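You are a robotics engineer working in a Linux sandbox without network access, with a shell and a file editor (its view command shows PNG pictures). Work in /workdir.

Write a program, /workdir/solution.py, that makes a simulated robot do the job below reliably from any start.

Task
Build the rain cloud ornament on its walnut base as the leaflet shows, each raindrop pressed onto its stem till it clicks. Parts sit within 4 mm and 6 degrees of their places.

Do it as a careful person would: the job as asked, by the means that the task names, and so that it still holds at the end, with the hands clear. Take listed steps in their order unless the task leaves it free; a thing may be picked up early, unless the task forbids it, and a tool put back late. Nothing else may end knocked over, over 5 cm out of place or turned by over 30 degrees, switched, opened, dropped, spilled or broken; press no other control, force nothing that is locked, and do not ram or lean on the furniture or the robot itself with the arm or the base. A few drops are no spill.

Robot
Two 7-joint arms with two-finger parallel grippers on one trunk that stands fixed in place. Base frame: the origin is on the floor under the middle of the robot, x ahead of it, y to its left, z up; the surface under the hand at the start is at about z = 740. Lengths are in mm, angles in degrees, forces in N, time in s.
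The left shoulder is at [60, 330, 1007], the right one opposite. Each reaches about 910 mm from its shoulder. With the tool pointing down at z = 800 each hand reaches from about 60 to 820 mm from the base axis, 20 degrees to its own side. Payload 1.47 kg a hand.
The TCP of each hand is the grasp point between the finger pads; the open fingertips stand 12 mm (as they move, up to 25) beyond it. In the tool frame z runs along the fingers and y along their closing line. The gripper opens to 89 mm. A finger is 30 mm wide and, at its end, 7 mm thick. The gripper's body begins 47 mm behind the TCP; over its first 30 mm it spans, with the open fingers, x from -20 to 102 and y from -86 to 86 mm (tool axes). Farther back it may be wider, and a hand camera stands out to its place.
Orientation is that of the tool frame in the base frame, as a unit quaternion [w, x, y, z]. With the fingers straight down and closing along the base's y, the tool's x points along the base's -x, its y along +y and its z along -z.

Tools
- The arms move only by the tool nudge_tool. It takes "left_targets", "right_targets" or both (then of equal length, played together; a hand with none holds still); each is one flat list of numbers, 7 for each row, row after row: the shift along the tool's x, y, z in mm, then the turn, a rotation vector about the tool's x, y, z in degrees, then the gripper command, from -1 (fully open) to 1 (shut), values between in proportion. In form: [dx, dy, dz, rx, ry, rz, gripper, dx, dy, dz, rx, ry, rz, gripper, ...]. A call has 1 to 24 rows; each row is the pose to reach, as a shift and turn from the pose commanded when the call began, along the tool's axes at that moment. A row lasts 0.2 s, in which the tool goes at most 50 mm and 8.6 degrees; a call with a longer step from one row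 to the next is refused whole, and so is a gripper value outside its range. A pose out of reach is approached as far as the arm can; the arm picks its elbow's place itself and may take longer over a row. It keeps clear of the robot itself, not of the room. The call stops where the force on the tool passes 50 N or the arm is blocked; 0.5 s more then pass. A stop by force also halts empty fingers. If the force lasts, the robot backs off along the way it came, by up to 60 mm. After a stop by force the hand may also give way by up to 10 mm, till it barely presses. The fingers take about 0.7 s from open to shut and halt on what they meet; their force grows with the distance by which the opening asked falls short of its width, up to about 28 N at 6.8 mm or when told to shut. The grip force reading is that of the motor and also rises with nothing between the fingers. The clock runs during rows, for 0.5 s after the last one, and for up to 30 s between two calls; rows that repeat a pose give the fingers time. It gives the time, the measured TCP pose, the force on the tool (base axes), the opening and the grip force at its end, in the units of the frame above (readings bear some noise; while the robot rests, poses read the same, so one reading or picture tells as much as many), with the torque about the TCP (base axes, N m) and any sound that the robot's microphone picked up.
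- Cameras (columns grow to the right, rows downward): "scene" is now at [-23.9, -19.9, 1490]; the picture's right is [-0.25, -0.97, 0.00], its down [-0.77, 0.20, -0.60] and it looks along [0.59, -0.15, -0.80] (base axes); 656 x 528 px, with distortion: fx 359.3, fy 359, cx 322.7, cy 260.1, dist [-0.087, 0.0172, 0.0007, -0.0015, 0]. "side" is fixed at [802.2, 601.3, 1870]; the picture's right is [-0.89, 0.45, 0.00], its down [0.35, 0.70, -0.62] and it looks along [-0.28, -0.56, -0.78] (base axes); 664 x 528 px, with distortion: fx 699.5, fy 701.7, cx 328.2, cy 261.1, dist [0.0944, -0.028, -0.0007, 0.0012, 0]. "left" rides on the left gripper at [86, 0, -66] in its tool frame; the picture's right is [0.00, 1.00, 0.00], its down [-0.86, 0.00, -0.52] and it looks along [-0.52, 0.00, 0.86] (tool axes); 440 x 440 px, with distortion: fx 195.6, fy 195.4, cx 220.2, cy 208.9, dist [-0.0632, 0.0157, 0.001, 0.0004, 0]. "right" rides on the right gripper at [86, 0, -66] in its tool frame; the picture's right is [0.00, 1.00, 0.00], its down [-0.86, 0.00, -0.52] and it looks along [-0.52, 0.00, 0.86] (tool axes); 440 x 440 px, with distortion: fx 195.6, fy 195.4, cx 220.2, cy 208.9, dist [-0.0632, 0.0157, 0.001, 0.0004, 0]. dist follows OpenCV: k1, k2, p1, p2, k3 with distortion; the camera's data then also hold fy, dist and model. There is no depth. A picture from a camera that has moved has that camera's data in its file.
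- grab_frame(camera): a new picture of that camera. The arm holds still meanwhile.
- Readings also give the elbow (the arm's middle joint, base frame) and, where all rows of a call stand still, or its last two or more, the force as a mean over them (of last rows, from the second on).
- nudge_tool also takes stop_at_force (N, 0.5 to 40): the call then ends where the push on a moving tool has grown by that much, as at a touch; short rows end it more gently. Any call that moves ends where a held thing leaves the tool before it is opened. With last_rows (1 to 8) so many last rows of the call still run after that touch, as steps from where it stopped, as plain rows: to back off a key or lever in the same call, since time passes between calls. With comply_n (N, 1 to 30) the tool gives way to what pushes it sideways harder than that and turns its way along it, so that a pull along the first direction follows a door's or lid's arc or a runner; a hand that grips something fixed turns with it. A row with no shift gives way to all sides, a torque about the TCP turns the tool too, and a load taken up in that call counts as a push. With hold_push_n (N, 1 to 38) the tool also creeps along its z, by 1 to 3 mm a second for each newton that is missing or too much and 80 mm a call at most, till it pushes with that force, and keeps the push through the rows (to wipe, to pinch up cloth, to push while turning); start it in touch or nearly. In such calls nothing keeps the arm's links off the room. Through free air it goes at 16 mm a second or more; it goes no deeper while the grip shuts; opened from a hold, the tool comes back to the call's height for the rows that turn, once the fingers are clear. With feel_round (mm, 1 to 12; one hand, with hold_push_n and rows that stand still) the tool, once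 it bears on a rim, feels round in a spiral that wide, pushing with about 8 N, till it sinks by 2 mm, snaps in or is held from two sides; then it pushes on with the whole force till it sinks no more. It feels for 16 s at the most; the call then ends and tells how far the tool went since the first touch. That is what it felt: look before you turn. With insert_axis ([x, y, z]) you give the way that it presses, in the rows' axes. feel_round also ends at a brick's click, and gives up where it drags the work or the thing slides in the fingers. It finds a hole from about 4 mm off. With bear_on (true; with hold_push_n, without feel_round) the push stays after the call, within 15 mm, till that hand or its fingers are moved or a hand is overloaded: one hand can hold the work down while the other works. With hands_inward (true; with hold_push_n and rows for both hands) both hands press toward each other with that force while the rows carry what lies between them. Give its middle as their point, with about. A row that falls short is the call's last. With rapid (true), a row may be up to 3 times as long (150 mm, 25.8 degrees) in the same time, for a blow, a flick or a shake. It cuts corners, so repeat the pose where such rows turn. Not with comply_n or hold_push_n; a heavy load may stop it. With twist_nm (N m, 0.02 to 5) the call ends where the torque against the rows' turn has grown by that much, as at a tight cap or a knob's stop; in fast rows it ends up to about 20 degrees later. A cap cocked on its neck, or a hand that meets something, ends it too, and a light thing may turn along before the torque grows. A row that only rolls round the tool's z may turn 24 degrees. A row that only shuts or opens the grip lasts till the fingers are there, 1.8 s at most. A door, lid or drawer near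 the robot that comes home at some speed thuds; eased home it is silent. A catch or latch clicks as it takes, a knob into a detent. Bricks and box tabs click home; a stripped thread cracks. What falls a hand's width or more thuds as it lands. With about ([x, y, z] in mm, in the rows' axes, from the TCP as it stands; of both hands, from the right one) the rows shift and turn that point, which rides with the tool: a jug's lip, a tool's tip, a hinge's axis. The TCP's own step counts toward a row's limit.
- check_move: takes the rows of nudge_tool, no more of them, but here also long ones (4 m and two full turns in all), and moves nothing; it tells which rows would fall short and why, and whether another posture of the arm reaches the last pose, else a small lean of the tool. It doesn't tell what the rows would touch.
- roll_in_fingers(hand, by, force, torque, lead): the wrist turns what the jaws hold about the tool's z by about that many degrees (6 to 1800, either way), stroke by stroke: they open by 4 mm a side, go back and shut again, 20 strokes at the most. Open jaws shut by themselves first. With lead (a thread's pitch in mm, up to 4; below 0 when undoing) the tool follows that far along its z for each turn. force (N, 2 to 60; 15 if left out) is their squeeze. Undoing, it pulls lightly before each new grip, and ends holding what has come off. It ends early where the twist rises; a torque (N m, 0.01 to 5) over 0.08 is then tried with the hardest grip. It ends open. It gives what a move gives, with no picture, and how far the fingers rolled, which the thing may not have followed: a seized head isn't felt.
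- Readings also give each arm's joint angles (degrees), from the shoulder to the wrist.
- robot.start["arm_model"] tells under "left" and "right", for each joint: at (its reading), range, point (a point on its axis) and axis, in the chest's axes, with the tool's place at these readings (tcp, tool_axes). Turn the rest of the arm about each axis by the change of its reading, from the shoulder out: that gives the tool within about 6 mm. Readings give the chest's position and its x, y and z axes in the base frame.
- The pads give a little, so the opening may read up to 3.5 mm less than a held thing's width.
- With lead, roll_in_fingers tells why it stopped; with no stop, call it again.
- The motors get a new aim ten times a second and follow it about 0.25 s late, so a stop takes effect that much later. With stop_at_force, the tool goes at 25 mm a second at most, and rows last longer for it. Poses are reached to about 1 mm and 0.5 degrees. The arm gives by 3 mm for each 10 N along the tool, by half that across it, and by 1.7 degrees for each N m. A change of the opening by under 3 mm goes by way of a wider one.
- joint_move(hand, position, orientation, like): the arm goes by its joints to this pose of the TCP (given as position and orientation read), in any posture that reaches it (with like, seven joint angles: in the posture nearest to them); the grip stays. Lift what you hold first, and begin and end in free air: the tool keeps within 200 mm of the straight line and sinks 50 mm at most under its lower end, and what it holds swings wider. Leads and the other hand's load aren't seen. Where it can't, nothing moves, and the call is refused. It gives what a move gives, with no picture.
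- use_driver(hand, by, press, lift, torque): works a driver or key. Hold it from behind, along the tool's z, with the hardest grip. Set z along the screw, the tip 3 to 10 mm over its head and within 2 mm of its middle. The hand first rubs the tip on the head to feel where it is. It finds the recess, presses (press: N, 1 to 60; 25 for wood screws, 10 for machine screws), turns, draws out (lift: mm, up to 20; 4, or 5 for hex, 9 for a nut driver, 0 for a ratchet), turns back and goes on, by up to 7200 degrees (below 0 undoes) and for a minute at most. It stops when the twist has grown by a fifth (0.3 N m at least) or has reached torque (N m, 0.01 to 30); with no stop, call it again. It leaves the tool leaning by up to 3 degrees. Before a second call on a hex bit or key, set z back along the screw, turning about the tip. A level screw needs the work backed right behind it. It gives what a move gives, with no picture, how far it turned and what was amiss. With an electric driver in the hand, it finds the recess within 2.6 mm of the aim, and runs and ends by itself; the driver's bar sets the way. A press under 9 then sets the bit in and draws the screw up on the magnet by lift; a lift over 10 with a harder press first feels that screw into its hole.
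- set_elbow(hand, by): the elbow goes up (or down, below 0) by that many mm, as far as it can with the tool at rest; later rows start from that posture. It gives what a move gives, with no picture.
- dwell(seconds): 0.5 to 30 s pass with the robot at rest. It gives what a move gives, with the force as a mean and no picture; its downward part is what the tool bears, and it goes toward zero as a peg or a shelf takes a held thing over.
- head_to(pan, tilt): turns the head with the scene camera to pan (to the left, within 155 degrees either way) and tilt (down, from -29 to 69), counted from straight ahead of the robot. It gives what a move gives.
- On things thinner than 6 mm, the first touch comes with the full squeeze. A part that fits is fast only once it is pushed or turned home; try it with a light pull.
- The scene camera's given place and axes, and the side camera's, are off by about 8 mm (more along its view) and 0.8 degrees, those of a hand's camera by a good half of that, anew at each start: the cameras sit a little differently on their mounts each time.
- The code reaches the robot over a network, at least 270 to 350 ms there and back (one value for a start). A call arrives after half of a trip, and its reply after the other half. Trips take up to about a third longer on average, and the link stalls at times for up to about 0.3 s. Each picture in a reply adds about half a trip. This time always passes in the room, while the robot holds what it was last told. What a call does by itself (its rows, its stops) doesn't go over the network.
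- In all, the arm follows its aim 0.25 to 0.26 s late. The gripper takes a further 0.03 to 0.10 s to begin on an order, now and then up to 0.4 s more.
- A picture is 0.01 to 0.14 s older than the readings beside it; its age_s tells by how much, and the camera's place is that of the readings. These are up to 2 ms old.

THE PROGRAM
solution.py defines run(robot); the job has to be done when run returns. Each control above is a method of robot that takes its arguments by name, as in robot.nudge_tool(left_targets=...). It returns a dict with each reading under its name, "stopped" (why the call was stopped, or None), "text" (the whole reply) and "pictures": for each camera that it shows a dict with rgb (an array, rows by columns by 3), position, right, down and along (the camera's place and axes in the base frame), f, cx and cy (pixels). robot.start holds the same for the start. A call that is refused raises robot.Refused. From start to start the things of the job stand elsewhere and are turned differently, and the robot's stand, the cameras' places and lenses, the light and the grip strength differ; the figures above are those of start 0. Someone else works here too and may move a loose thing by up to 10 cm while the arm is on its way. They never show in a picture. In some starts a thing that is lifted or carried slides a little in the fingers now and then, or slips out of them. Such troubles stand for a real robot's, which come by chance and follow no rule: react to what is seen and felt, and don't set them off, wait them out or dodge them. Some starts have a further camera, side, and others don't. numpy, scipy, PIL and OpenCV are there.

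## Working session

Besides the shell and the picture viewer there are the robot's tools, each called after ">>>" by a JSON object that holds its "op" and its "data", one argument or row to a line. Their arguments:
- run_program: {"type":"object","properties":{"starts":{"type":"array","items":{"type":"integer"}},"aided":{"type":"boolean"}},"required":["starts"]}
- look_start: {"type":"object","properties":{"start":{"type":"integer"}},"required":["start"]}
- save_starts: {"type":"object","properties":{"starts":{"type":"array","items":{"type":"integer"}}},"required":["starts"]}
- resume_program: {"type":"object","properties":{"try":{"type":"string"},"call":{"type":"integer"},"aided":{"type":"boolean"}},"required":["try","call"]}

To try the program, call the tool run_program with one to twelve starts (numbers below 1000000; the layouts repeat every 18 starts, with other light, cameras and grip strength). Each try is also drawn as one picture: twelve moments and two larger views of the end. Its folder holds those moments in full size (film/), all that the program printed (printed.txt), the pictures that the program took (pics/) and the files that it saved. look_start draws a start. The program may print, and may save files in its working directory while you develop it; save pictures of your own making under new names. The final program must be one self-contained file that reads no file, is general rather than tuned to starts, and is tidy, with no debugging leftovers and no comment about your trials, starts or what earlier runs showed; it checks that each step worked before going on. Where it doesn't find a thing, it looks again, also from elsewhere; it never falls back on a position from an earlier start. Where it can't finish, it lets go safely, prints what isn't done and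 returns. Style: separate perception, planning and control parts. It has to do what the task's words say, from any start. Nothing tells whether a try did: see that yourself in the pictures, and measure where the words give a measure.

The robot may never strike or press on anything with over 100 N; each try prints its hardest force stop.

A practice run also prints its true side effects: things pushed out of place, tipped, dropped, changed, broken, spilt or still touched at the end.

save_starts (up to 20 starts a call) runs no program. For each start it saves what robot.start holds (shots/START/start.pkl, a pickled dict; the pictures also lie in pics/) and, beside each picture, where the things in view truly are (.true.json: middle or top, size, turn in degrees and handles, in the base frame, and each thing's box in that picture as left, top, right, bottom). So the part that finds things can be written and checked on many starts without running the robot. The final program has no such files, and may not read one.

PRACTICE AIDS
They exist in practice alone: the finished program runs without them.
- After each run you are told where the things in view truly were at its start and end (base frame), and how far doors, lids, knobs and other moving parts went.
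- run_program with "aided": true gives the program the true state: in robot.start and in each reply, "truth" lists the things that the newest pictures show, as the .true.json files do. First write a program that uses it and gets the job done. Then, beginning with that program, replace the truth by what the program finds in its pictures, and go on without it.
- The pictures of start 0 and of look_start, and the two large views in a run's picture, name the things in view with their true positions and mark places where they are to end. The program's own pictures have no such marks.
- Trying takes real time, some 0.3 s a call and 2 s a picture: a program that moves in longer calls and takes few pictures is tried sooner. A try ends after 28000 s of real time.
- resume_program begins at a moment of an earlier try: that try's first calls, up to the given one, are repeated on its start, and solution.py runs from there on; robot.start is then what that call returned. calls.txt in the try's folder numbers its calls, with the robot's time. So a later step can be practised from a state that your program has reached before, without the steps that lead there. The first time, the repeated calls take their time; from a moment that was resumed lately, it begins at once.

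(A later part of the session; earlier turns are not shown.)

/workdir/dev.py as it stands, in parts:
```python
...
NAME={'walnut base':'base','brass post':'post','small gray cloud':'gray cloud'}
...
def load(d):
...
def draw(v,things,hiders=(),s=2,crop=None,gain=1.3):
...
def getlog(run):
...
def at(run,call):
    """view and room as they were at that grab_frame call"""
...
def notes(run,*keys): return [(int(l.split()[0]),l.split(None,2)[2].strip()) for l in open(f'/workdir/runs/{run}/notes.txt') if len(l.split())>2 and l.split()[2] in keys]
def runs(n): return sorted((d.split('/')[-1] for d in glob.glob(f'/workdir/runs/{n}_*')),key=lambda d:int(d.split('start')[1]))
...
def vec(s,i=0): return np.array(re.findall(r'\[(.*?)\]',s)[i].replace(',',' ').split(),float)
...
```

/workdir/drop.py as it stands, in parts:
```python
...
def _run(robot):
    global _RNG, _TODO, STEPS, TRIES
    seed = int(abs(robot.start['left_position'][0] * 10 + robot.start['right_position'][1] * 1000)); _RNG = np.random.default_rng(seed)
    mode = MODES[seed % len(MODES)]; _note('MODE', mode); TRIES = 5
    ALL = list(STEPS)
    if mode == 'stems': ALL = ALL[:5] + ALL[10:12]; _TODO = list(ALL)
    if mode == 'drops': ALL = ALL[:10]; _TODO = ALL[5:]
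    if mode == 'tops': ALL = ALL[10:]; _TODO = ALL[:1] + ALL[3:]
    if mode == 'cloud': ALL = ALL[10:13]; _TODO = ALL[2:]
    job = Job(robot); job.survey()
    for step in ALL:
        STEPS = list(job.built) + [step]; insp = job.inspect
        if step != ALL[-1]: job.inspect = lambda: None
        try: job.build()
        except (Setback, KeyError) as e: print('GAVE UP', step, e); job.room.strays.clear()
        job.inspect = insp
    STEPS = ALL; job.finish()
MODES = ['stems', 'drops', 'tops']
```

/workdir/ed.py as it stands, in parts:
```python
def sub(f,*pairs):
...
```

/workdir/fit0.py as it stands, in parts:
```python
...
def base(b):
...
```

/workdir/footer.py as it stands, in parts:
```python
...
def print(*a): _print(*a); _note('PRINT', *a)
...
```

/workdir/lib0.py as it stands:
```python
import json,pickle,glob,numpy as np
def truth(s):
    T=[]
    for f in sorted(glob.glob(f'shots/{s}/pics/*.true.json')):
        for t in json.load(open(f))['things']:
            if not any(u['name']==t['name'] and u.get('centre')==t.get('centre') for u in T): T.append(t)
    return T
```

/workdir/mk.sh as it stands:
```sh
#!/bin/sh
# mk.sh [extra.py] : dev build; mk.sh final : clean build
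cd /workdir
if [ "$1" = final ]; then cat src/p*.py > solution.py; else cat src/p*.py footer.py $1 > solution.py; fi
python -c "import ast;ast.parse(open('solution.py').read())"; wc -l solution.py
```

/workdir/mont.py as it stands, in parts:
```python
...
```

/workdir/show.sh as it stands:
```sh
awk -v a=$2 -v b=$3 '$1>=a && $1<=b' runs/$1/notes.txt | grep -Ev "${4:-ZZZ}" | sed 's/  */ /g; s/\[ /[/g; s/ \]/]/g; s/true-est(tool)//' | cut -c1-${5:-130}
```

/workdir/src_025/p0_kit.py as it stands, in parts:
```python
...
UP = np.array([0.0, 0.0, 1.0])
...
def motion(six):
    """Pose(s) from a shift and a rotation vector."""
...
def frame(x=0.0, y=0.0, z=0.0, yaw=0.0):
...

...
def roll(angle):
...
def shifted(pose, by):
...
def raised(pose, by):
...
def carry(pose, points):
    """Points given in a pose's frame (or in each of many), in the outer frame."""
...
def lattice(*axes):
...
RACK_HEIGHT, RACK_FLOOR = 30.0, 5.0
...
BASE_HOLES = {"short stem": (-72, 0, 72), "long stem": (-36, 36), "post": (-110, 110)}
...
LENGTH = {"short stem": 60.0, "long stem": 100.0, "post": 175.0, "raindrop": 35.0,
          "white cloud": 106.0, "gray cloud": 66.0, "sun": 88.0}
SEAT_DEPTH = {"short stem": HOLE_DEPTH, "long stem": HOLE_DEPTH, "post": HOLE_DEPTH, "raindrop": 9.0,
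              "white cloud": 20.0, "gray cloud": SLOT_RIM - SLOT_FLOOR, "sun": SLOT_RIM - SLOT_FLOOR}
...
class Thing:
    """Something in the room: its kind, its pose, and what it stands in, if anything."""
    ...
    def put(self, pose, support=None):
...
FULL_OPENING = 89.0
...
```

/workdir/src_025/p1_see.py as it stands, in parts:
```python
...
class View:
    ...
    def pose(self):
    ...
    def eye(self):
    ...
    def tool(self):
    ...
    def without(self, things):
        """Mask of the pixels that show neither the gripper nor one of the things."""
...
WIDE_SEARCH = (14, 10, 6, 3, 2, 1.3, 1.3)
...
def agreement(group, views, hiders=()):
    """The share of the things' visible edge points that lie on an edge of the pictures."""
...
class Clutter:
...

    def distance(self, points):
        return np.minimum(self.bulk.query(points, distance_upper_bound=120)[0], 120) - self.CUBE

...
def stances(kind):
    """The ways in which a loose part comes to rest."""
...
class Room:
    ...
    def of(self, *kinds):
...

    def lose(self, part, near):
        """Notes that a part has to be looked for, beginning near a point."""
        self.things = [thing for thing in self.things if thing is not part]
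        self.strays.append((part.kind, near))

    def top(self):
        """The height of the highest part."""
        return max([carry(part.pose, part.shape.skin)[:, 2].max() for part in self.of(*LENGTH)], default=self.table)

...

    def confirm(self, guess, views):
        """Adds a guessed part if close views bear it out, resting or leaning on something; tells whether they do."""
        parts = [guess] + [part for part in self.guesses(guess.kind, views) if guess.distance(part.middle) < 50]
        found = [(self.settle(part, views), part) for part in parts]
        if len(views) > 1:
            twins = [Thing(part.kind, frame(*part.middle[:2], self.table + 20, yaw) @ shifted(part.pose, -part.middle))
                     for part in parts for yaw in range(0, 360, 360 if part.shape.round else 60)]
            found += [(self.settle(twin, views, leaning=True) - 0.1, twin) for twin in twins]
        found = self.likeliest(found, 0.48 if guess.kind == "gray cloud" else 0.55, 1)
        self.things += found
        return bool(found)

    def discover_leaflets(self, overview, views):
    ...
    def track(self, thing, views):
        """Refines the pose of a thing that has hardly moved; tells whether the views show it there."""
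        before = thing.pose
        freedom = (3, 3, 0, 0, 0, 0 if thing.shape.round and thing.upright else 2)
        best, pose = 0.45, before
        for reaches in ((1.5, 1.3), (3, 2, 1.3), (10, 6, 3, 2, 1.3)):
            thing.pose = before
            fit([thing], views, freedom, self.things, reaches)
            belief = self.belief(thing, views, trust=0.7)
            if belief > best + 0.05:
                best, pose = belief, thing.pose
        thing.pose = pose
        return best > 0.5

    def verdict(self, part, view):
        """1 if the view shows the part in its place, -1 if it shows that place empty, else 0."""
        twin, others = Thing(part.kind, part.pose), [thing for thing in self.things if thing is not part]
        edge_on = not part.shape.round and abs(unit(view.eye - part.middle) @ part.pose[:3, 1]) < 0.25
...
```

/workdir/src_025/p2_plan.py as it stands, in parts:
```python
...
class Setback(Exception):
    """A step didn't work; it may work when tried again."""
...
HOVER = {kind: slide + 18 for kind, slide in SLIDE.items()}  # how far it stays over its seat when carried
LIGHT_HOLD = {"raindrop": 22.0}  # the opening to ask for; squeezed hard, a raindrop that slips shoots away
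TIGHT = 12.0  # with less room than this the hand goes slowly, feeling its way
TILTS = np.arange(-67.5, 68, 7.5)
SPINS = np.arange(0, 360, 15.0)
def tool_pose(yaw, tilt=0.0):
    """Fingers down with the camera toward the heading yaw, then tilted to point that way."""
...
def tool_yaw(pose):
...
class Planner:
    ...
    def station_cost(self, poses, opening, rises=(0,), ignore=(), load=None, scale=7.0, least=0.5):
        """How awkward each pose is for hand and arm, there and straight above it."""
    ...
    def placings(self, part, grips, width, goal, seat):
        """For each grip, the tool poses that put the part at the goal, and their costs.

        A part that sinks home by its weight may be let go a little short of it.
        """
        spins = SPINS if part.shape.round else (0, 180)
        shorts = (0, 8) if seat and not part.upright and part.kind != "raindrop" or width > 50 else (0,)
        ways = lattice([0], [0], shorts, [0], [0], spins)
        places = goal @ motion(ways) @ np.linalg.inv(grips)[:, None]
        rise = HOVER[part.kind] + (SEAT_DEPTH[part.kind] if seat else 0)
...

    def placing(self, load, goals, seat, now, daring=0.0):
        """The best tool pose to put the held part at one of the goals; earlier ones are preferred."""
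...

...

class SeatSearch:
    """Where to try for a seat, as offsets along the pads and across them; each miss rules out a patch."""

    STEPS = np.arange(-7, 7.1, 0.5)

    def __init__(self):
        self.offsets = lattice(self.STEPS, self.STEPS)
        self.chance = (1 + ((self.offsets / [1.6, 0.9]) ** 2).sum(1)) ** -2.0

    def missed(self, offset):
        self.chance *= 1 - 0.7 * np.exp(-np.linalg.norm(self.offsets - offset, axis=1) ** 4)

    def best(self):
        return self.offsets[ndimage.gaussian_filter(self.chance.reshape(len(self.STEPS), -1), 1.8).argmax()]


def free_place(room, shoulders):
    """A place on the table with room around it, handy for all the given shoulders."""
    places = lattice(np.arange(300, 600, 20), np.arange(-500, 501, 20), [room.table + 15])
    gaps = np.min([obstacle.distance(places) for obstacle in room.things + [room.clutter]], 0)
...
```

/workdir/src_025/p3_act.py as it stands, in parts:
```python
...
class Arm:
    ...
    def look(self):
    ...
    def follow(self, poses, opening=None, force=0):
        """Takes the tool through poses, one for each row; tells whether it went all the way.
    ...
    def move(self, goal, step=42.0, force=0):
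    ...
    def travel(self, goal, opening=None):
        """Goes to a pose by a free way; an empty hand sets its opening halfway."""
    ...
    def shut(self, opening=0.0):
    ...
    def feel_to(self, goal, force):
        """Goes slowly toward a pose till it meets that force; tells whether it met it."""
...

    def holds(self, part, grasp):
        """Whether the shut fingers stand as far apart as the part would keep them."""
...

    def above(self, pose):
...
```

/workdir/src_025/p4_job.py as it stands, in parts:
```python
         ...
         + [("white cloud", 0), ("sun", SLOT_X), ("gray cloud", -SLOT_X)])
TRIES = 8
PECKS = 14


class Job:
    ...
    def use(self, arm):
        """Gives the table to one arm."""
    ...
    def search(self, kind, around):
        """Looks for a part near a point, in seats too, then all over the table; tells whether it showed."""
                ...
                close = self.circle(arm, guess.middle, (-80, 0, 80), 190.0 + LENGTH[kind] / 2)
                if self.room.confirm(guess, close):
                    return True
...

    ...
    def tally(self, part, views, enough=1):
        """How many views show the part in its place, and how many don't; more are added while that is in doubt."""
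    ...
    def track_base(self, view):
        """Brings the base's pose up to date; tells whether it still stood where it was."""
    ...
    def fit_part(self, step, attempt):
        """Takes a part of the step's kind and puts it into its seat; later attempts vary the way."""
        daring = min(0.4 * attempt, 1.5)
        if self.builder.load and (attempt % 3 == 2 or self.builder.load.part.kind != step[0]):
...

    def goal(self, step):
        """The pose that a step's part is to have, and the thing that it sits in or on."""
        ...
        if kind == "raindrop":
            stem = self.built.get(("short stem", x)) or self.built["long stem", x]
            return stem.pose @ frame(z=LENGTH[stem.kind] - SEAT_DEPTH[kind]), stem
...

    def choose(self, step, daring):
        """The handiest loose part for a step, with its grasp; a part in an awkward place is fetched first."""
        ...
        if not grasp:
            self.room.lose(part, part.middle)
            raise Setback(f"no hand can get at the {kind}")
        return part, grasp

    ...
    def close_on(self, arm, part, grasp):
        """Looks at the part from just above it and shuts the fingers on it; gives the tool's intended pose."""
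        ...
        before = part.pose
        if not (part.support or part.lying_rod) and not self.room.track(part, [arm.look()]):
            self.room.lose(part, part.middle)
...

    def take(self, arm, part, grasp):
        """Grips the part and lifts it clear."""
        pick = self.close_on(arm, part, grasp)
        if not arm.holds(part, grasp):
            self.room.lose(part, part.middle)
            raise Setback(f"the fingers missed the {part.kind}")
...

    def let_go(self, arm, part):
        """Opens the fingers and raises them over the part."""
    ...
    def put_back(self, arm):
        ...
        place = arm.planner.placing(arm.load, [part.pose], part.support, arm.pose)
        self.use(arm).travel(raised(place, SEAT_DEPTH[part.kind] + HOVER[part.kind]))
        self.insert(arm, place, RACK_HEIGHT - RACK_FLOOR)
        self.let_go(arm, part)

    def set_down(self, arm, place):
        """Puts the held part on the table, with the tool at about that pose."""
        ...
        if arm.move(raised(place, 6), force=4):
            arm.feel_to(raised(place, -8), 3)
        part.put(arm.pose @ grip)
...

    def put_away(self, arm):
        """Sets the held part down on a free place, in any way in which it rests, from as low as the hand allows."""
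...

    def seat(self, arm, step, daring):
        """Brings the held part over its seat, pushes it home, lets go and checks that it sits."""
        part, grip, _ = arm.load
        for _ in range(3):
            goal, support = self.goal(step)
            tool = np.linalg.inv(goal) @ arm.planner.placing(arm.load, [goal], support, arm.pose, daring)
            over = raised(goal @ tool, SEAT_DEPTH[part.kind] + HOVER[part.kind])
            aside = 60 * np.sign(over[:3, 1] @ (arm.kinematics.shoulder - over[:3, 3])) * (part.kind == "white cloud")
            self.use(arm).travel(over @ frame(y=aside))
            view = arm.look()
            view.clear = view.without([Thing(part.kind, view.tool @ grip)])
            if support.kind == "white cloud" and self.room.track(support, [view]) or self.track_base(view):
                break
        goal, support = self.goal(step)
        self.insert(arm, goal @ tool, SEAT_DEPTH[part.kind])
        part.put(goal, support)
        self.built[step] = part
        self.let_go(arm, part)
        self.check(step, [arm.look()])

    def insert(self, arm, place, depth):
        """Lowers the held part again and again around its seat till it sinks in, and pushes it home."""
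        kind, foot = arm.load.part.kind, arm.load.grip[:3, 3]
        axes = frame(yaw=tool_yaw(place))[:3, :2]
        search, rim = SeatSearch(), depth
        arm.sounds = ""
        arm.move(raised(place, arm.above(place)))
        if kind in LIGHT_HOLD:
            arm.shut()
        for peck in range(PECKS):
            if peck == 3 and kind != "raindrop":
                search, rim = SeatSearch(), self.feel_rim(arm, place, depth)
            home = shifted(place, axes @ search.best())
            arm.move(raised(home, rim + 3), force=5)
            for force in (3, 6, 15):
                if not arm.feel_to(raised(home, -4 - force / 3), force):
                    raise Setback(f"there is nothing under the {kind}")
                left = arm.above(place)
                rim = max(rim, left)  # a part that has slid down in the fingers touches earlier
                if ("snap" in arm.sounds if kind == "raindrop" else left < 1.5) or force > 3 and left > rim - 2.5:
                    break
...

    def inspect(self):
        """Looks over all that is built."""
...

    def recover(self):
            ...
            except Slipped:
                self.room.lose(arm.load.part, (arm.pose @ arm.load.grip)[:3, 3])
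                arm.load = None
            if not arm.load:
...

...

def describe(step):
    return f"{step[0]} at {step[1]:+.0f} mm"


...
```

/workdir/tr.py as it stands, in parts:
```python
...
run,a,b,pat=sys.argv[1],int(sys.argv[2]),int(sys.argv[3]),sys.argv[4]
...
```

```bash
cd /workdir && cat > t51.py <<'E'
from dev import *
R=[]
for n in sys.argv[1:]:
  for run in runs(n):
    cur=None
    for c,l in notes(run,'TAKE','held','track'):
        if l.startswith('TAKE'): cur=dict(run=run,c=c,yaw=int(re.search(r'yaw(-?\d+)',l)[1]),tilt=int(re.search(r'tilt(-?\d+)',l)[1])) if 'raindrop' in l else None
        elif cur and l.startswith('track raindrop') and l.count('[')>1: cur['b']=float(l.split()[3]);cur['mv']=vec(l);cur['te']=vec(l,1)@frame(yaw=cur['yaw'])[:3,:3];cur['tc']=c
        elif cur and l.startswith('held') and 'te' in cur:
            cur['h']=tool_pose(0,cur['tilt'])[:3,:3]@vec(l);cur['ht']=int(re.search(r'tilt (\d+)',l)[1]);R.append(cur);cur=None
H=np.array([r['h'] for r in R]);T=np.array([r['te'] for r in R]);print(len(R),H.mean(0),H.std(0),T.mean(0),T.std(0),np.quantile([r['b'] for r in R],[0,.02,.05,.25,.5]))
for r in R:
    if abs(r['h'][0])>1.8 or r['ht']>2 or r['b']<.7 or np.hypot(*r['te'][:2])>2.2: print(r['run'],r['tc'],r['yaw'],r['tilt'],r['b'],r['mv'],r['te'].round(1),r['h'].round(1),r['ht'])
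E
python t51.py 015 016 025; ./show.sh 025_start63 478 580 'feel|tight' 140 | head -40
```

```text
172 [ 0.18 -0.08 -0.24] [1.01 0.58 1.14] [0.23 0.16 0.22] [1.01 0.8  1.04] [0.55 0.81 0.92 0.97 0.99]
015_start28 129 122 0 0.97 [-0.7  0.1  0. ] [ 0.3 -0.2  0.6] [ 0.1 -0.1 -2.5] 4
016_start59 160 94 45 1.0 [-0.6  1.1  0. ] [ 2.   0.9 -0.6] [ 1.6 -0.1 -2.8] 6
025_start61 349 0 -30 0.93 [-0.  -0.2 -1.4] [1.5 0.9 0.2] [-0.6 -0.8 -0.1] 3
025_start63 483 36 -30 0.97 [0.4 0.6 0. ] [-0.1 -0.   1. ] [ 3.2  0.4 -1.3] 3
025_start63 522 30 -22 0.57 [-9.8  0.6 -0. ] [ 9.  -0.4 -7.1] [ 9.8 -1.  -6.2] 106
025_start63 684 -30 -15 0.55 [-1.2 -0.2 -0. ] [ 5.2  6.4 -7.1] [ 0.4 -0.  -6.5] 103
025_start68 458 -6 -15 1.0 [-0.4  0.1 -0. ] [0.7 0.2 1.6] [ 0.2 -2.1  1.3] 3
478 t1005 HEARD snap
481 t1008 SEATED ('raindrop', -36) [417. -273. 919.] yaw12 tilt-8 [13 -11 -4 136 -1 63 -2]
481 t1008 TAKE r raindrop [318. 20. 770.] yaw36 tilt-30 cost0.9
483 t1013 track raindrop True 0.97 [0.4 0.6 0.] true-est [-0.1 -0.1 1.]
490 t1030 held raindrop  [3.4 -0.4 -0.5] tilt 3 w 23.4 5.3
490 t1030 track base True 0.97 [0.4 -0.2 0.1] true-est [0.2 -1.2 0.5]
490 t1030 INSERT [348. -291. 870.] yaw-18 tilt-30
496 t1042 PRINT raindrop at +36 mm: there is nothing under the raindrop
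500 t1047 held raindrop  [1.3 -0.6 -4.3] tilt 7 w 23.4 25.7
500 t1047 track base True 0.97 [-0.1 0.2 -0.1] true-est [0.1 -1.1 0.5]
500 t1047 INSERT [348. -291. 870.] yaw-18 tilt-30
506 t1059 PRINT raindrop at +36 mm: there is nothing under the raindrop
508 t1062 SETDOWN right [364. -19. 771.] yaw15 tilt-30
518 t1090 track base True 0.99 [1. -0.1 0.1] true-est [0.1 0.1 0.5]
518 t1090 TAKE r raindrop [363. -18. 769.] yaw30 tilt-22 cost1.0
519 t1092 UNWIND right 29 [37 -13 -24 97 -5 94 -114]
522 t1098 track raindrop True 0.57 [-9.8 0.6 -0.] true-est [8. 4.1 -7.1]
529 t1114 held raindrop  [11.4 1. 2.1] tilt 106 w 23.6 4.2
529 t1114 track base True 0.97 [0.3 -0.2 -0.1] true-est [0.4 -0.1 0.5]
529 t1114 INSERT [346. -291. 869.] yaw-18 tilt-23
534 t1122 MISS [0.9 0.3]
537 t1127 MISS [-0.1 0.5]
540 t1132 MISS [-0.3 0.4]
543 t1137 MISS [0.6 0.2]
546 t1142 MISS [-0.9 1.4]
549 t1146 MISS [-1.3 -0.3]
552 t1151 MISS [0.3 -0.5]
555 t1156 MISS [2.5 -0.1]
558 t1160 MISS [-1. -1.4]
561 t1165 MISS [-2.2 -0.4]
564 t1170 MISS [3. -1.3]
567 t1175 MISS [1.3 -0.9]
570 t1180 MISS [-0.2 -0.4]
573 t1184 MISS [1.8 -0.4]
573 t1184 PRINT raindrop at +36 mm: the raindrop didn't go in
577 t1193 held raindrop  [10.8 0.2 2.9] tilt 106 w 23.6 25.4
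577 t1193 track base True 0.86 [-0.4 0.5 0.] true-est [-0.1 0.4 0.5]
577 t1193 INSERT [344. -286. 869.] yaw72 tilt-23
```

```bash
cd /workdir && python tr.py 025_start63 483 496 zzz | cut -c1-140; cat > t52.py <<'E'
from dev import *
ims=[]
for run,c in (('025_start63',490),('025_start63',500),('025_start63',474),('025_start63',529)):
    c=max(x for x in getlog(run)[2] if x<=c)
    v,room=at(run,c);t=Thing(v.load[0],v.tool@v.load[1]);ims.append(draw(v,[t],s=3,crop=330))
cv2.imwrite('/tmp/a.png',np.hstack(ims))
E
python t52.py
```

```text
483 pic (535, 'right') []
484 nudge r 3 [317.3, 19.7, 774.7] 36/-30 [-1.0, -0.7, -0.1] 38.4  
485 nudge r 6 [317.8, 18.8, 770.4] 36/-30 [0.1, 0.4, 0.1] 38.4  
486 nudge r 3 [317.9, 18.6, 770.6] 36/-30 [0.0, 0.0, 0.1] 23.4  
487 dwell r 0 [317.9, 18.5, 770.6] 36/-30 [-0.6, 0.0, -0.6] 23.4  
488 nudge r 8 [317.6, 18.3, 832.5] 36/-30 [0.0, 0.7, 0.5] 23.4  
489 nudge r 16 [347.9, -290.5, 897.8] -18/-30 [0.2, 0.9, -0.6] 23.4  
490 pic (543, 'right') []
491 nudge r 1 [348.5, -289.8, 898.8] -18/-30 [-1.0, -0.6, -0.1] 23.4  
492 nudge r 3 [348.5, -289.8, 898.7] -18/-30 [0.0, 0.7, -0.6] 23.4  
493 nudge r 1 [347.1, -290.8, 881.0] -18/-30 [0.6, -0.7, -0.2] 23.4  
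494 nudge r 14 [348.1, -292.0, 871.0] -18/-30 [-0.4, -0.7, 1.5] 23.4 stopped in row 11  
495 nudge r 7 [348.9, -292.0, 870.9] -18/-30 [-0.5, -0.5, 1.1] 23.4 stopped in row 4 ( 
496 nudge r 9 [350.9, -291.3, 866.1] -18/-29 [0.0, -0.1, 14.4] 23.4  
```

View /tmp/a.png

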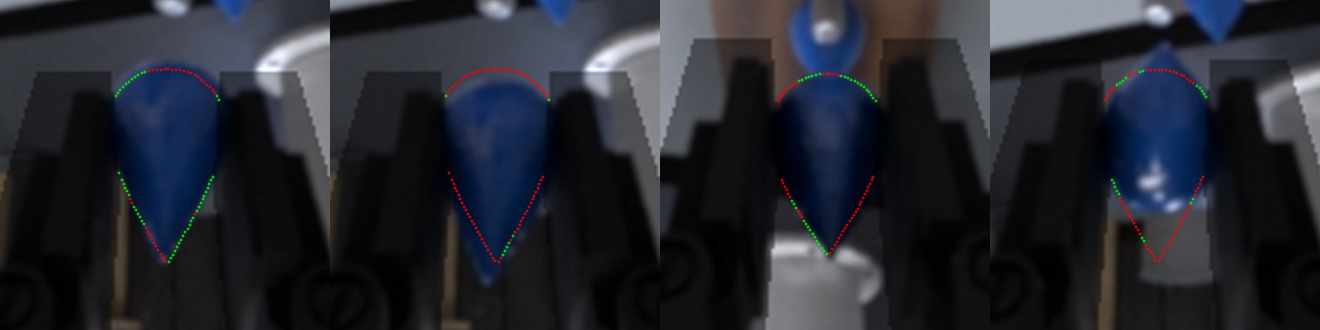

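```bash
cd /workdir; cat > t53.py <<'E'
from dev import *
C=collections.Counter();lefts=[]
for n in sys.argv[1:]:
  for run in runs(n):
    seq=None
    for c,l in notes(run,'TAKE','INSERT','feel','HEARD','SEATED','PRINT','MISS'):
        if l.startswith('TAKE'): kind=l.split()[2];seq=None
        elif l.startswith(('INSERT','MISS')): seq=[]
        elif seq is None: continue
        elif l.startswith('feel'):
            f=float(l.split()[1]);left=vec(l)[2]-4-f/3;seq.append(f"{f:.0f}:"+('home' if left<1.5 else 'near' if left<4 else 'mid' if left<(12 if kind!='raindrop' else 6) else 'rim')+('' if 'stop' in l else '!'))
        elif l.startswith('HEARD'): seq.append(l[6:10])
        else: C[kind,' '.join(seq),l[:6]]+=1;seq=None
for k,v in sorted(C.items()): print(v,*k)
E
python t53.py 015 016 025; cat runs/0{14,15,16,25}_*/printed.txt | grep -v '^t \|built' | sed 's/.*mm: //' | cut -c1-70 | sort | uniq -c | sort -rn | head -20
```

```text
25 gray 3:home SEATED
1 gray 3:mid 6:mid 15:mid SEATED
1 gray 3:near 6:near 15:near SEATED
1 gray 3:near 6:near 15:near! SEATED
2 long  PRINT 
42 long 3:home SEATED
26 long 3:rim 6:home SEATED
1 long 3:rim 6:rim 15:mid 4:home! PRINT 
1 long 3:rim 6:rim thud PRINT 
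42 post 3:home SEATED
2 post 3:rim 3:rim 6:rim 15:rim SEATED
12 post 3:rim 6:home SEATED
3 raindrop  PRINT 
9 raindrop 3:home 6:home 15:home! PRINT 
7 raindrop 3:home! PRINT 
2 raindrop 3:near 6:near 15:near PRINT 
3 raindrop 3:rim 6:home! PRINT 
1 raindrop 3:rim 6:rim 15:home! PRINT 
1 raindrop 3:rim snap 6:home SEATED
160 raindrop snap 3:home SEATED
1 raindrop snap 3:near SEATED
59 short 3:home SEATED
2 short 3:home 3:home SEATED
1 short 3:home 3:rim 6:home SEATED
37 short 3:rim 6:home SEATED
1 short 3:rim 6:mid 15:mid SEATED
2 short 3:rim 6:rim PRINT 
1 short 3:rim 6:rim 15:home! SEATED
1 short 3:rim 6:rim 15:mid SEATED
25 sun 3:home SEATED
1 sun 3:mid 6:mid 15:home! SEATED
1 sun 3:mid 6:mid 15:mid SEATED
1 sun 3:near 6:near 15:near SEATED
24 white 3:home SEATED
2 white 3:mid 6:mid 15:mid SEATED
1 white 3:near 6:near 15:near SEATED
1 white 3:rim 3:rim 6:rim 15:rim SEATED
     26 no hand can get at the raindrop
     12 there is nothing under the raindrop
     10 the raindrop slipped out of the fingers
     10 the raindrop didn't click
      7 no loose raindrop is to be seen
      7 no hand can get at the white cloud
      6 Not done: raindrop at +36 mm; post at -110 mm; post at +110 mm; white 
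      6 Giving up: raindrop at +36 mm failed 8 times
      5 the raindrop is no longer where it was
      4 the short stem slipped out of the fingers
      4 the fingers met something on the way to the raindrop
      3 the raindrop didn't go in
      3 the long stem slipped out of the fingers
      3 the long stem didn't go in
      2 the post slipped out of the fingers
      1 the white cloud slipped out of the fingers
      1 the long stem at +36 mm is not in its place
      1 the left arm fell short: stopped in row 4 (left hand): the force on th
      1 the left arm fell short: stopped in row 3 (left hand): the force on th
      1 the left arm fell short: stopped in row 12 (left hand): the force on t
```

```bash
cd /workdir && cat ed.py; python - <<'E'
from dev import *
B=collections.defaultdict(list);T=collections.Counter()
for n in '014 015 016 025'.split():
  for run in runs(n):
    for c,l in notes(run,'track','tally'):
        if l.startswith('tally'): T[l[6:].rsplit(' ',1)[0]]+=1;continue
        m=re.match(r'track (.*) (True|False) (\S+)',l)
        if l.count('[')>1 and m[2]=='True': B[m[1]].append((float(m[3]),round(float(np.linalg.norm(vec(l,1))),1)))
for k,v in B.items(): print(k,len(v),sorted(v)[:12])
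print(T)
E
./show.sh 025_start61 330 470 'feel|tight|track base|INSERT|held' 140 | grep -B4 -A6 missed
```

```text
def sub(f,*pairs):
    f='/workdir/src/'+{'0':'p0_kit','1':'p1_see','2':'p2_plan','3':'p3_act','4':'p4_job'}[f]+'.py' if len(f)==1 else f
    s=open(f).read()
    for a,b in zip(pairs[::2],pairs[1::2]):
        if isinstance(a,tuple):
            i=s.index(a[0]);j=s.index(a[1],i+1) if a[1] else len(s);s=s[:i]+b+s[j:]
        else:
            assert s.count(a)==1,(f,a,s.count(a))
            s=s.replace(a,b)
    open(f,'w').write(s)
base 634 [(0.36, 1.2), (0.39, 1.6), (0.71, 0.6), (0.71, 1.3), (0.72, 1.4), (0.77, 0.9), (0.78, 0.7), (0.78, 1.3), (0.79, 0.9), (0.79, 1.6), (0.79, 1.7), (0.8, 0.7)]
raindrop 272 [(0.55, 10.9), (0.57, 11.5), (0.77, 0.8), (0.78, 2.0), (0.79, 0.9), (0.8, 0.7), (0.81, 0.6), (0.83, 1.5), (0.85, 1.3), (0.86, 0.4), (0.87, 1.5), (0.9, 1.1)]
white cloud 115 [(0.17, 2.1), (0.18, 1.2), (0.19, 0.7), (0.19, 1.0), (0.19, 1.3), (0.19, 2.0), (0.19, 2.1), (0.2, 0.3), (0.2, 0.4), (0.2, 0.7), (0.2, 0.7), (0.2, 0.8)]
Counter({'raindrop (0, 2)': 13, 'short stem (1, 1)': 4, 'short stem (0, 2)': 4, 'long stem (0, 2)': 3, 'sun (0, 0)': 1, 'long stem (1, 2)': 1, 'short stem (1, 3)': 1})
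```

```bash
cd /workdir && cat > e13.py <<'E'
from ed import sub
sub('0','''    def distance(self, points):
        """How far points are from the thing's rough''','''    def reverse(self):
        """Takes a rod's top for its foot."""
        self.pose = self.pose @ frame(z=LENGTH[self.kind]) @ roll(180)

    def distance(self, points):
        """How far points are from the thing's rough''')
sub('1',('    def lose(self, part, near):','    def top(self)'),'''    def lose(self, part):
        """Notes that a part has to be looked for, beginning where its foot was."""
        self.things = [thing for thing in self.things if thing is not part]
        self.strays.append((part.kind, part.pose[:3, 3]))

''',
'''    def confirm(self, guess, views):
        """Adds a guessed part if close views bear it out, resting or leaning on something; tells whether they do."""
''','''    def confirm(self, guess, views, origin):
        """Adds a guessed part if close views bear it out, resting or leaning on something; tells whether they do.

        A rod's ends look alike; one that has toppled mostly lies with its foot toward its origin.
        """
''',
'''        self.things += found
        return bool(found)
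''','''        if found and found[0].lying_rod and (origin - found[0].middle) @ found[0].pose[:3, 2] > 0:
            found[0].reverse()
        self.things += found
        return bool(found)
''',
'''((1.5, 1.3), (3, 2, 1.3), (10, 6, 3, 2, 1.3)):''','''((1.5, 1.3), (3, 2, 1.3), (10, 6, 3, 2, 1.3), (20,) + WIDE_SEARCH):''',
'''                best, pose = belief, thing.pose
        thing.pose = pose
        return best > 0.5
''','''                best, pose = belief, thing.pose
        thing.pose = pose
        if best > 0.5 and agreement([thing], views, self.things) > 0.66:
            return True
        thing.pose = before
        return False
''')
sub('2',('''        A part that sinks home by its weight may''','''    def placing(self'''),'''        It will do if the hand has room till a little short of it, where the part sinks home by its weight.
        """
        spins = SPINS if part.shape.round else (0, 180)
        shorts = (0, 8) if seat and not part.upright and part.kind != "raindrop" or width > 50 else (0,)
        short, spin = lattice(shorts, spins).T
        places = goal @ motion(np.outer(spin, np.eye(6)[5])) @ np.linalg.inv(grips)[:, None]
        rise = HOVER[part.kind] + (SEAT_DEPTH[part.kind] if seat else 0)
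        stops = shifted(places, np.outer(short, UP)).reshape(-1, 4, 4)
        cost = self.station_cost(stops, width + 9, (0, 20, rise), [part]).reshape(len(grips), -1)
        return places, cost + short / 8 + 0.5 * (1 + places[..., 2, 2]) ** 2 + (0 if part.shape.round else spin / 120)

''',
('class SeatSearch:','def free_place'),'''class SeatSearch:
    """Where to try for a seat, as offsets along the pads and across them; each miss rules out a patch."""

    STEPS = np.arange(-7, 7.1, 0.5)

    def __init__(self, patch):
        self.patch = np.array(patch)
        self.offsets = lattice(self.STEPS, self.STEPS)
        self.chance = (1 + ((self.offsets / [1.6, 0.9]) ** 2).sum(1)) ** -2.0

    def missed(self, offset):
        self.chance *= 1 - 0.75 * np.exp(-np.linalg.norm((self.offsets - offset) / self.patch, axis=1) ** 4)

    def best(self):
        chances = ndimage.gaussian_filter(self.chance.reshape(len(self.STEPS), -1), 1.6 * self.patch)
        return self.offsets[chances.argmax()]


''',
'''TIGHT = 12.0''','''RUB = 2.5  # how far a rod is rubbed to either side to find its hole
TIGHT = 12.0''')
sub('3','''    def holds(self, part, grasp):''','''    def rub(self):
        """Presses the held part lightly on what it touches, and moves it to and fro across the pads."""
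        touch, rows = raised(self.aim, self.above(self.aim)), np.arange(1, 13)
        self.follow([raised(touch, -1.2 - row / 10) @ frame(y=RUB * np.sin(row * np.pi / 4)) for row in rows])

    def holds(self, part, grasp):''')
sub('4','''TRIES = 8
PECKS = 14
''','''TRIES = 9
PECKS = 8


class Hollow(Setback):
    """There is nothing where a part should find its seat."""


class NoClick(Setback):
    """A raindrop went right down on its stem without a click."""
''',
'self.room.confirm(guess, close)','self.room.confirm(guess, close, around)',
('''        daring = min(0.4 * attempt, 1.5)''','''    def goal(self'''),'''        arm, daring = self.builder, min(0.4 * attempt, 1.5)
        if arm.load and (attempt % 3 == 2 or arm.load.part.kind != step[0]):
            self.put_away(arm)
            self.inspect()
        if not arm.load:
            self.take(arm, *self.choose(step, daring))
        try:
            self.seat(arm, step, daring)
        except (Hollow, NoClick) as trouble:
            if step[0] == "raindrop":
                arm.rise(35, step=10.0)
                self.put_away(arm)
                mend = self.turn_over if isinstance(trouble, NoClick) else self.feel_for
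                mend(stem_step(step))
            raise

''',
'''self.built.get(("short stem", x)) or self.built["long stem", x]''','self.built[stem_step(step)]',
'''            self.room.lose(part, part.middle)
            raise Setback(f"no hand''','''            self.room.lose(part)
            raise Setback(f"no hand''',
('''        if not (part.support or part.lying_rod) and''','''    def take(self'''),'''        if not (part.support or part.kind in BASE_HOLES or self.room.track(part, [arm.look()])):
            self.room.lose(part)
            raise Setback(f"the {part.kind} is no longer where it was")
        pick = part.pose @ np.linalg.inv(before) @ grasp.pick
        lowest = raised(pick, -4 * part.lying_rod)  # a lying rod is so thin that the fingers go down till they touch
        if not arm.move(raised(pick, 6), force=5) or arm.feel_to(lowest, 3) and arm.above(pick) > 3:
            if not part.support:
                self.room.lose(part)
            raise Setback(f"the fingers met something on the way to the {part.kind}")
        arm.shut(LIGHT_HOLD.get(part.kind, 0.0))
        return pick

''',
'''            self.room.lose(part, part.middle)
            raise Setback(f"the fingers missed''','''            self.room.lose(part)
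            raise Setback(f"the fingers missed''',
'''        self.use(arm).travel(raised(place, SEAT_DEPTH[part.kind] + HOVER[part.kind]))
        self.insert(arm, place, RACK_HEIGHT - RACK_FLOOR)
''','''        self.use(arm).travel(raised(place, RACK_HEIGHT - RACK_FLOOR + HOVER[part.kind]))
        self.insert(arm, lambda: place, RACK_HEIGHT - RACK_FLOOR)
''',
('    def seat(self','    def inspect(self'),'''    def seat(self, arm, step, daring):
        """Pushes the held part home in its seat, lets go and checks that it sits."""
        part = arm.load.part
        self.insert(arm, lambda: self.line_up(arm, step, daring), SEAT_DEPTH[part.kind])
        part.put(*self.goal(step))
        self.built[step] = part
        self.let_go(arm, part)
        views = [arm.look()]
        if part.kind in BASE_HOLES:
            self.room.track(self.base, views)
        self.check(step, views)

    def line_up(self, arm, step, daring):
        """Brings the held part over its seat and looks where that is; gives the tool's pose with the part home."""
        part, grip, _ = arm.load
        for _ in range(3):
            goal, support = self.goal(step)
            tool = np.linalg.inv(goal) @ arm.planner.placing(arm.load, [goal], support, arm.pose, daring)
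            over = raised(goal @ tool, SEAT_DEPTH[part.kind] + HOVER[part.kind])
            aside = 60 * np.sign(over[:3, 1] @ (arm.kinematics.shoulder - over[:3, 3])) * (part.kind == "white cloud")
            self.use(arm).travel(over @ frame(y=aside))
            view = arm.look()
            view.clear = view.without([Thing(part.kind, view.tool @ grip)])
            if support.kind == "white cloud" and self.room.track(support, [view]) or self.track_base(view):
                return self.goal(step)[0] @ tool
        raise Setback(f"the seat for the {part.kind} doesn't show clearly")

    def insert(self, arm, line_up, depth):
        """Lowers the held part again and again around its seat till it sinks in.

        line_up gives the tool's pose with the part home; it is asked anew each time, as a miss may drag the base.
        """
        part, foot = arm.load.part, arm.load.grip[:3, 3]
        search, rim = SeatSearch([1.0, RUB if part.kind in BASE_HOLES else 1.0]), depth
        arm.sounds = ""
        for peck in range(PECKS):
            place = line_up()
            axes = frame(yaw=tool_yaw(place))[:3, :2]
            if peck == (0 if part.lying_rod else 1) and part.kind != "raindrop":
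                rim = self.feel_rim(arm, place, depth)
            home = shifted(place, axes @ search.best())
            rim = max(rim, self.peck(arm, home, rim))  # a part that has slid down in the fingers touches earlier
            if "snap" in arm.sounds or arm.above(place) < rim - 6:
                break
            search.missed((carry(arm.pose, foot) - carry(place, foot)) @ axes)
            arm.rise(depth + HOVER[part.kind] - arm.above(place), step=10.0)
        else:
            raise Setback(f"the {part.kind} didn't go in")
        if part.kind == "raindrop" and "snap" not in arm.sounds:
            raise NoClick("the raindrop didn't click")

    def peck(self, arm, home, rim):
        """Pushes the held part toward home once; gives how far over it the part first bore on something."""
        kind = arm.load.part.kind
        arm.move(raised(home, arm.above(home)))
        if kind in LIGHT_HOLD:
            arm.shut()
        arm.move(raised(home, rim + 3), force=5)
        if not arm.feel_to(raised(home, -9), 3):
            raise Hollow(f"there is nothing under the {kind}")
        touch = arm.above(home)
        if "snap" not in arm.sounds if kind == "raindrop" else touch > 1.5:
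            arm.feel_to(raised(home, -9), 6)
        if kind in BASE_HOLES and arm.above(home) > max(rim, touch) - 2.5:
            arm.rub()
            arm.feel_to(raised(arm.pose, -9 - arm.above(home)), 6)
        return touch

    def feel_rim(self, arm, place, depth):
        """How far over its place the held part meets the seat's rim; it may sit higher or lower in the fingers."""
        beside = shifted(place, 7 * (place @ arm.load.grip)[:3, 0])
        arm.move(raised(beside, arm.above(place)))
        arm.feel_to(raised(beside, depth - 9), 2)
        rim = arm.above(place)
        arm.rise(4)
        return rim

    # ---- Checking and mending -----------------------------------------------

    def check(self, step, views):
        """Makes sure, by eye or else by touch, that a step's part sits in its place; if not, it isn't built."""
        there, gone = self.tally(self.built[step], views)
        if gone > there:
            self.feel_for(step, in_doubt=gone < there + 2)

    def feel_for(self, step, in_doubt=True):
        """Shuts the fingers where a step's part should stand, which rights one that leans.

        in_doubt is whether to take it as being there if the hand can't get at that place.
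        """
        part, arm, there = self.built[step], self.builder, in_doubt
        grasp = arm.planner.grasp(part, *self.goal(step), arm.pose)
        if grasp:
            self.close_on(arm, part, grasp if part.shape.round else grasp._replace(opening=FULL_OPENING))
            there = arm.holds(part, grasp)
            self.let_go(arm, part)
        if not there:
            self.room.lose(self.built.pop(step))
            raise Setback(f"the {describe(step)} is not in its place")

    def turn_over(self, step):
        """Lays a stem down, to be put back the other way up: a raindrop clicks on only one of its ends."""
        arm, stem = self.builder, self.built[step]
        place = raised(free_place(self.room, [arm.kinematics.shoulder]), 20)
        goals = [place @ frame(yaw=yaw) @ stances(stem.kind)[0] for yaw in range(0, 360, 60)]
        options = [(arm.planner.grasp(stem, goal, None, arm.pose), goal) for goal in goals]
        grasp, goal = min(options, key=lambda option: option[0].cost if option[0] else np.inf)
        if grasp:
            self.take(arm, stem, grasp)
            self.set_down(arm, arm.planner.placing(arm.load, [goal], None, arm.pose))
            stem.reverse()
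            self.room.lose(stem)

''',
'''        if not arm.holds(part, grasp):
            self.room.lose(part)''','''        self.built = {step: other for step, other in self.built.items() if other is not part}
        if not arm.holds(part, grasp):
            self.room.lose(part)''',
'''                self.room.lose(arm.load.part, (arm.pose @ arm.load.grip)[:3, 3])
''','''                self.room.lose(Thing(arm.load.part.kind, arm.pose @ arm.load.grip))
''',
'''def describe(step):''','''def stem_step(step):
    """The step that sets up the stem for a raindrop's step."""
    return next((kind, step[1]) for kind, holes in BASE_HOLES.items() if step[1] in holes)


def describe(step):''',
'''            arm.feel_to(raised(place, -8), 3)''','''            arm.feel_to(raised(place, -15), 3)''')
E
python e13.py; sed -i "s/^_wrap(Job, 'right'.*/_wrap(Job, 'feel_for', before=lambda s, *a, **k: _note('FEELFOR', a, k))\n_wrap(Job, 'turn_over', before=lambda s, *a: _note('TURNOVER', a))\n_wrap(Arm, 'rub', lambda s, r: _note('RUB', s.read('contact_force')))/; s/^_wrap(Job, 'insert'.*/_wrap(Job, 'peck', lambda s, r, arm, p, rim: _note('PECK', _tl(p), f'rim{rim:.1f} touch{r:.1f} left{arm.above(p):.1f}'))/" footer.py; ./mk.sh; cat mock.py | head -70
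```

```text
2178 solution.py
"""Crude kinematic stand-in with a flat renderer, to catch crashes. usage: mock.py start [slip_at_carry ...]"""
import sys,pickle,numpy as np,cv2
src=open('/workdir/solution.py').read();exec(src)
from lib0 import truth
s0=int(sys.argv[1]);SLIP=[int(a) for a in sys.argv[2:]]
COL={'base':(105,80,67),'rack':(190,160,115),'holder':(190,160,115),'leaflet':(200,200,200),'white cloud':(200,200,200),'gray cloud':(70,70,70),'sun':(170,130,25),'post':(120,90,35),'raindrop':(35,70,140),'short stem':(175,175,175),'long stem':(175,175,175)}
class Rb:
    replay=True
    class Refused(Exception): pass
    def __init__(s):
        s.start=pickle.load(open(f'shots/{s0}/start.pkl','rb'));s.t=0;s.P={};s.w={};s.held={};s.n=0
        for h in('left','right'): s.P[h]=shifted(tool_pose(180),s.start[h+'_position']);s.w[h]=89.;s.held[h]=None
        T=[Thing(_NAME.get(t['name'],t['name']),frame(*t['centre'][:2],t['foot_top_z'][0],t['yaw'])) for t in truth(s0)]
        P=[t for t in T if t.kind=='post'];u=[t for t in T if t.kind=='sun'][0]
        s.T=T+[Thing('rack',frame(P[0].pose[0,3]-22,(P[0].pose[1,3]+P[1].pose[1,3])/2,740,-90)),Thing('holder',frame(u.pose[0,3],u.pose[1,3]+45,740,-90)),Thing('leaflet',frame(830,-100,740,-90)@LEAFLET_LEAN),Thing('leaflet',frame(810,500,740,-90)@LEAFLET_LEAN)]
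        s.K={h:Kinematics(s.start['arm_model'][h],frame(0,0,1007)) for h in s.P}
    def rep(s,stop=None,**k):
        r=dict(stopped=stop,time_s=s.t,**k)
        for h,P in s.P.items(): r.update({h+'_position':P[:3,3].tolist(),h+'_orientation':np.roll(Rotation.from_matrix(P[:3,:3]).as_quat(),1).tolist(),h+'_gripper_width':s.w[h],h+'_grip_force':0,h+'_contact_force':[0,0,0],h+'_mean force':[0,0,0],h+'_joint angles':s.K[h].solve(P[None])[0][0],h+'_elbow':[0,0,0]})
        return r
    def dwell(s,seconds): s.t+=seconds;return s.rep()
    def joint_move(s,hand,position,orientation,like=None):
        s.P[hand]=frame(*position);s.P[hand][:3,:3]=Rotation.from_quat(np.roll(orientation,-1)).as_matrix();s.t+=3;return s.rep()
    def head_to(s,**k): return s.rep()
    def check_move(s,**k): return {}
    def nudge_tool(s,**k):
        h='left' if 'left_targets' in k else 'right';rows=np.reshape(k[h+'_targets'],(-1,7));P0=s.P[h];s.t+=.8
        assert len(rows)<=24 and abs(rows[:,6]).max()<=1
        for r in rows:
            P=P0@motion(r[:6]);d=difference(s.P[h],P);assert np.linalg.norm(d[:3])<=50 and np.linalg.norm(d[3:])<=8.6,d
            down=P[2,3]<s.P[h][2,3]-.1;s.P[h]=P;s.t+=.2;w=(1-r[6])*44.5
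            if s.held[h]:
                t,g=s.held[h];t.pose=P@g
                if w>s.w[h]+1: s.held[h]=None;s.w[h]=w
                elif s.n in SLIP and len(rows)>9 and (r==rows[len(rows)//2]).all():
                    SLIP.remove(s.n);s.held[h]=None;s.w[h]=0.
                    while True:
                        t.pose=frame(*(t.middle[:2]*.5+[220,-80]+np.random.normal(0,60,2)),740,np.random.uniform(0,360))@stances(t.kind)[int(t.kind in('raindrop','white cloud'))]
                        if all(u is t or u.distance(carry(t.pose,t.shape.core)).min()>15 for u in s.T): break
                    return s.rep('the held thing left the tool',heard='thud')
                elif down and 'stop_at_force' in k:
                    z=carry(t.pose,t.shape.corners)[:,2].min();fl=740
                    for u in s.T:
                        q=local(u.pose,t.pose[:3,3])
                        if u is t or abs(q[1])>4 or abs(q[0])>(4 if u.shape.round else 115): continue
                        fl=max(fl,{'base':903 if t.kind=='white cloud' else 748,'short stem':799,'long stem':839,'white cloud':969,'rack':745,'holder':746}.get(u.kind,0))
                    if z<fl: s.P[h]=raised(P,fl-z);t.pose=s.P[h]@g;return s.rep("the force on the tool changed by as much as was asked; row's line",**({'heard':'snap'} if fl in(799,839) else {}))
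            else:
                w0=s.w[h];s.w[h]=w
                if w<1 or abs(w-22)<.01 and w0>w:
                    for t in s.T:
                        pts=carry(P,lattice(np.arange(-15,16,2),np.arange(-w0/2,w0/2+.1,.5),np.arange(0,25,2)))
                        if t.kind in LENGTH and (m:=t.shape.contains(local(t.pose,pts))).any():
                            y=local(P,pts[m])[:,1];s.w[h]=np.ptp(y)+.3;s.held[h]=(t,frame(y=-(y.min()+y.max())/2)@np.linalg.inv(P)@t.pose);s.n+=1
        return s.rep()
    def grab_frame(s,camera):
        C=s.P[camera]@CAMERA_ON_TOOL if camera in s.P else frame(-24,-20,1490,-15)@pitch(138)@frame(yaw=-90);H,Wd=s.start['pictures'][camera]['rgb'].shape[:2];p=dict(s.start['pictures'][camera],position=C[:3,3],right=C[:3,0],down=C[:3,1],along=C[:3,2]);v=View(p,Mount());im=np.full((3*H,3*Wd,3),120,np.uint8);F=[]
        def face(t,pts,c,key=0):
            W=carry(t.pose,pts)
            if unit(local(C,W))[:,2].min()>.3: F.append((key if t.kind in('base','rack','holder','leaflet') else 5000-np.linalg.norm(W.mean(0)-C[:3,3]),v.project(W),c,t.shape.round))
        for t in s.T:
            sh=t.shape;c=np.array(COL[t.kind],float)
            if sh.round: face(t,sh.corners,c);continue
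            e=local(t.pose@sh.stance,C[:3,3]);o=sh.outline if len(sh.outline)>4 else np.vstack([np.linspace(a,b,12,endpoint=False) for a,b in zip(sh.outline,np.roll(sh.outline,-1,0))])
            for a,b in zip(o,np.roll(o,-1,0)):
                if (e[0]-a[0])*(b[1]-a[1])-(e[1]-a[1])*(b[0]-a[0])>0: face(t,carry(sh.stance,[[*a,-sh.half],[*b,-sh.half],[*b,sh.half],[*a,sh.half]]),c*(.75 if len(sh.outline)==4 else 1.15))
                if abs(e[2])>sh.half: z=np.sign(e[2])*sh.half;face(t,carry(sh.stance,[[*a,z],[*b,z],[*o.mean(0),z]]),c,1)
            if t.kind=='base':
                for r,_ in sh.openings: face(t,r,c*.1,2)
                if e[1]<-48: face(t,np.array([[-40,-48,6],[40,-48,6],[40,-48,20],[-40,-48,20]]),np.array(COL['post'],float),2)
```

```bash
cd /workdir && python - <<'E'
from ed import sub
sub('4','''                return self.goal(step)[0] @ tool
        raise Setback(f"the seat for the {part.kind} doesn't show clearly")
''','''                break
        return self.goal(step)[0] @ tool
''','depth - 9), 2)','depth - 9), 3)')
E
./mk.sh; cat > t54.py <<'E'
from dev import *
B=collections.defaultdict(list)
for run in runs('025')[:12]+runs('016')[:4]+['026_start56']:
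    st,L,P=getlog(run);seen=set()
    for c,l in notes(run,'track'):
        m=re.match(r'track (.*) (True|False) (\S+)',l);kind=m[1]
        if c not in P or (float(m[3])>0.93 and np.random.rand()<.85): continue
        v,room=at(run,c);t=min(room.of(kind),key=lambda t:np.linalg.norm(t.middle-v.tool[:3,3]))
        if v.load: v.clear=v.without([Thing(v.load[0],v.tool@v.load[1])])
        ok=room.track(t,[v]);u=[x for x in v.truth if NAME.get(x['name'],x['name'])==kind]
        if u: B[kind].append((round(float(agreement([t],[v],room.things)),2),ok,round(float(min(np.linalg.norm(x['centre']-t.middle) for x in u)),1),run[2]+run[-2:],c))
for k,v in B.items(): print(k,len(v),sorted(v)[:7],[x for x in v if x[1] and x[2]>3.5])
E
python t54.py; cat mocks.sh
```

```text
2178 solution.py
base 83 [(0.71, True, 0.6, '563', 691), (0.78, True, 0.6, '567', 47), (0.78, True, 1.7, '569', 194), (0.8, True, 0.9, '566', 148), (0.8, True, 1.2, '571', 254), (0.8, True, 1.5, '569', 47), (0.81, True, 1.4, '569', 80)] []
white cloud 23 [(0.81, True, 1.9, '566', 232), (0.85, True, 0.5, '658', 214), (0.88, True, 0.6, '554', 264), (0.88, True, 1.2, '564', 300), (0.89, True, 1.0, '656', 234), (0.9, True, 0.7, '567', 254), (0.9, True, 0.9, '571', 248)] []
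raindrop 25 [(0.0, False, 82.5, '564', 179), (0.02, False, 50.2, '552', 125), (0.04, False, 66.5, '659', 214), (0.08, False, 19.9, '563', 522), (0.4, False, 11.8, '563', 684), (0.78, True, 2.0, '561', 307), (0.9, True, 1.1, '569', 171)] []
#!/bin/sh
# mocks.sh START... : offline smoke tests, two at a time
echo "$@" | tr ' ' '\n' | OMP_NUM_THREADS=1 xargs -P2 -I{} sh -c 'echo {} $(timeout 400 python mock.py {} 2>&1 | tail -6 | cut -c1-110)'
```

```bash
cd /workdir && (timeout 280 python mock.py 3 2 4 2>&1 | tail -6 | cut -c1-150) & cd /workdir; (timeout 280 python mock.py 2 7 15 17 2>&1 | tail -6 | cut -c1-150); wait; python - <<'E'
from ed import sub
sub('drop.py',"    if mode == 'drops'","    if mode == 'flip': ALL = ALL[:10]; _TODO = [ALL[_RNG.integers(3)], ALL[3 + _RNG.integers(2)]]\n    if mode == 'drops'","MODES = ['stems', 'drops', 'tops']","MODES = ['flip', 'flip', 'tops']",
"STEPS = list(job.built) + [step]","STEPS = [s for s in ALL if s in job.built] + [step]")
E
./mk.sh drop.py
```

```text
white cloud at +0 mm: the white cloud is no longer where it was
white cloud at +0 mm: the white cloud is no longer where it was
white cloud at +0 mm: the white cloud is no longer where it was
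Giving up: white cloud at +0 mm failed 9 times
Not done: white cloud at +0 mm; sun at +60 mm; gray cloud at -60 mm
t 614.2000000000027 cpu 157
white cloud at +0 mm: the white cloud is no longer where it was
white cloud at +0 mm: the white cloud is no longer where it was
white cloud at +0 mm: the white cloud is no longer where it was
Giving up: white cloud at +0 mm failed 9 times
Not done: white cloud at +0 mm; sun at +60 mm; gray cloud at -60 mm
t 720.8000000000164 cpu 197
2219 solution.py
```

```bash
cd /workdir && python - <<'E'
from ed import sub
sub('1','''        thing.pose = pose
        if best > 0.5 and agreement([thing], views, self.things) > 0.66:
            return True
        thing.pose = before
        return False
''','''        there = best > LEAST_BELIEF.get(thing.kind, 0.5)
        thing.pose = pose if there else before
        return there
''','''LEAST_COLOUR = {"white cloud": 0.15, "gray cloud": 0.15}
''','''LEAST_COLOUR = {"white cloud": 0.15, "gray cloud": 0.15}
LEAST_BELIEF = {"base": 0.65, "raindrop": 0.65}  # half the edges still fit a shifted base or a toppled raindrop
''')
E
./mk.sh drop.py
```

```text
2218 solution.py
```

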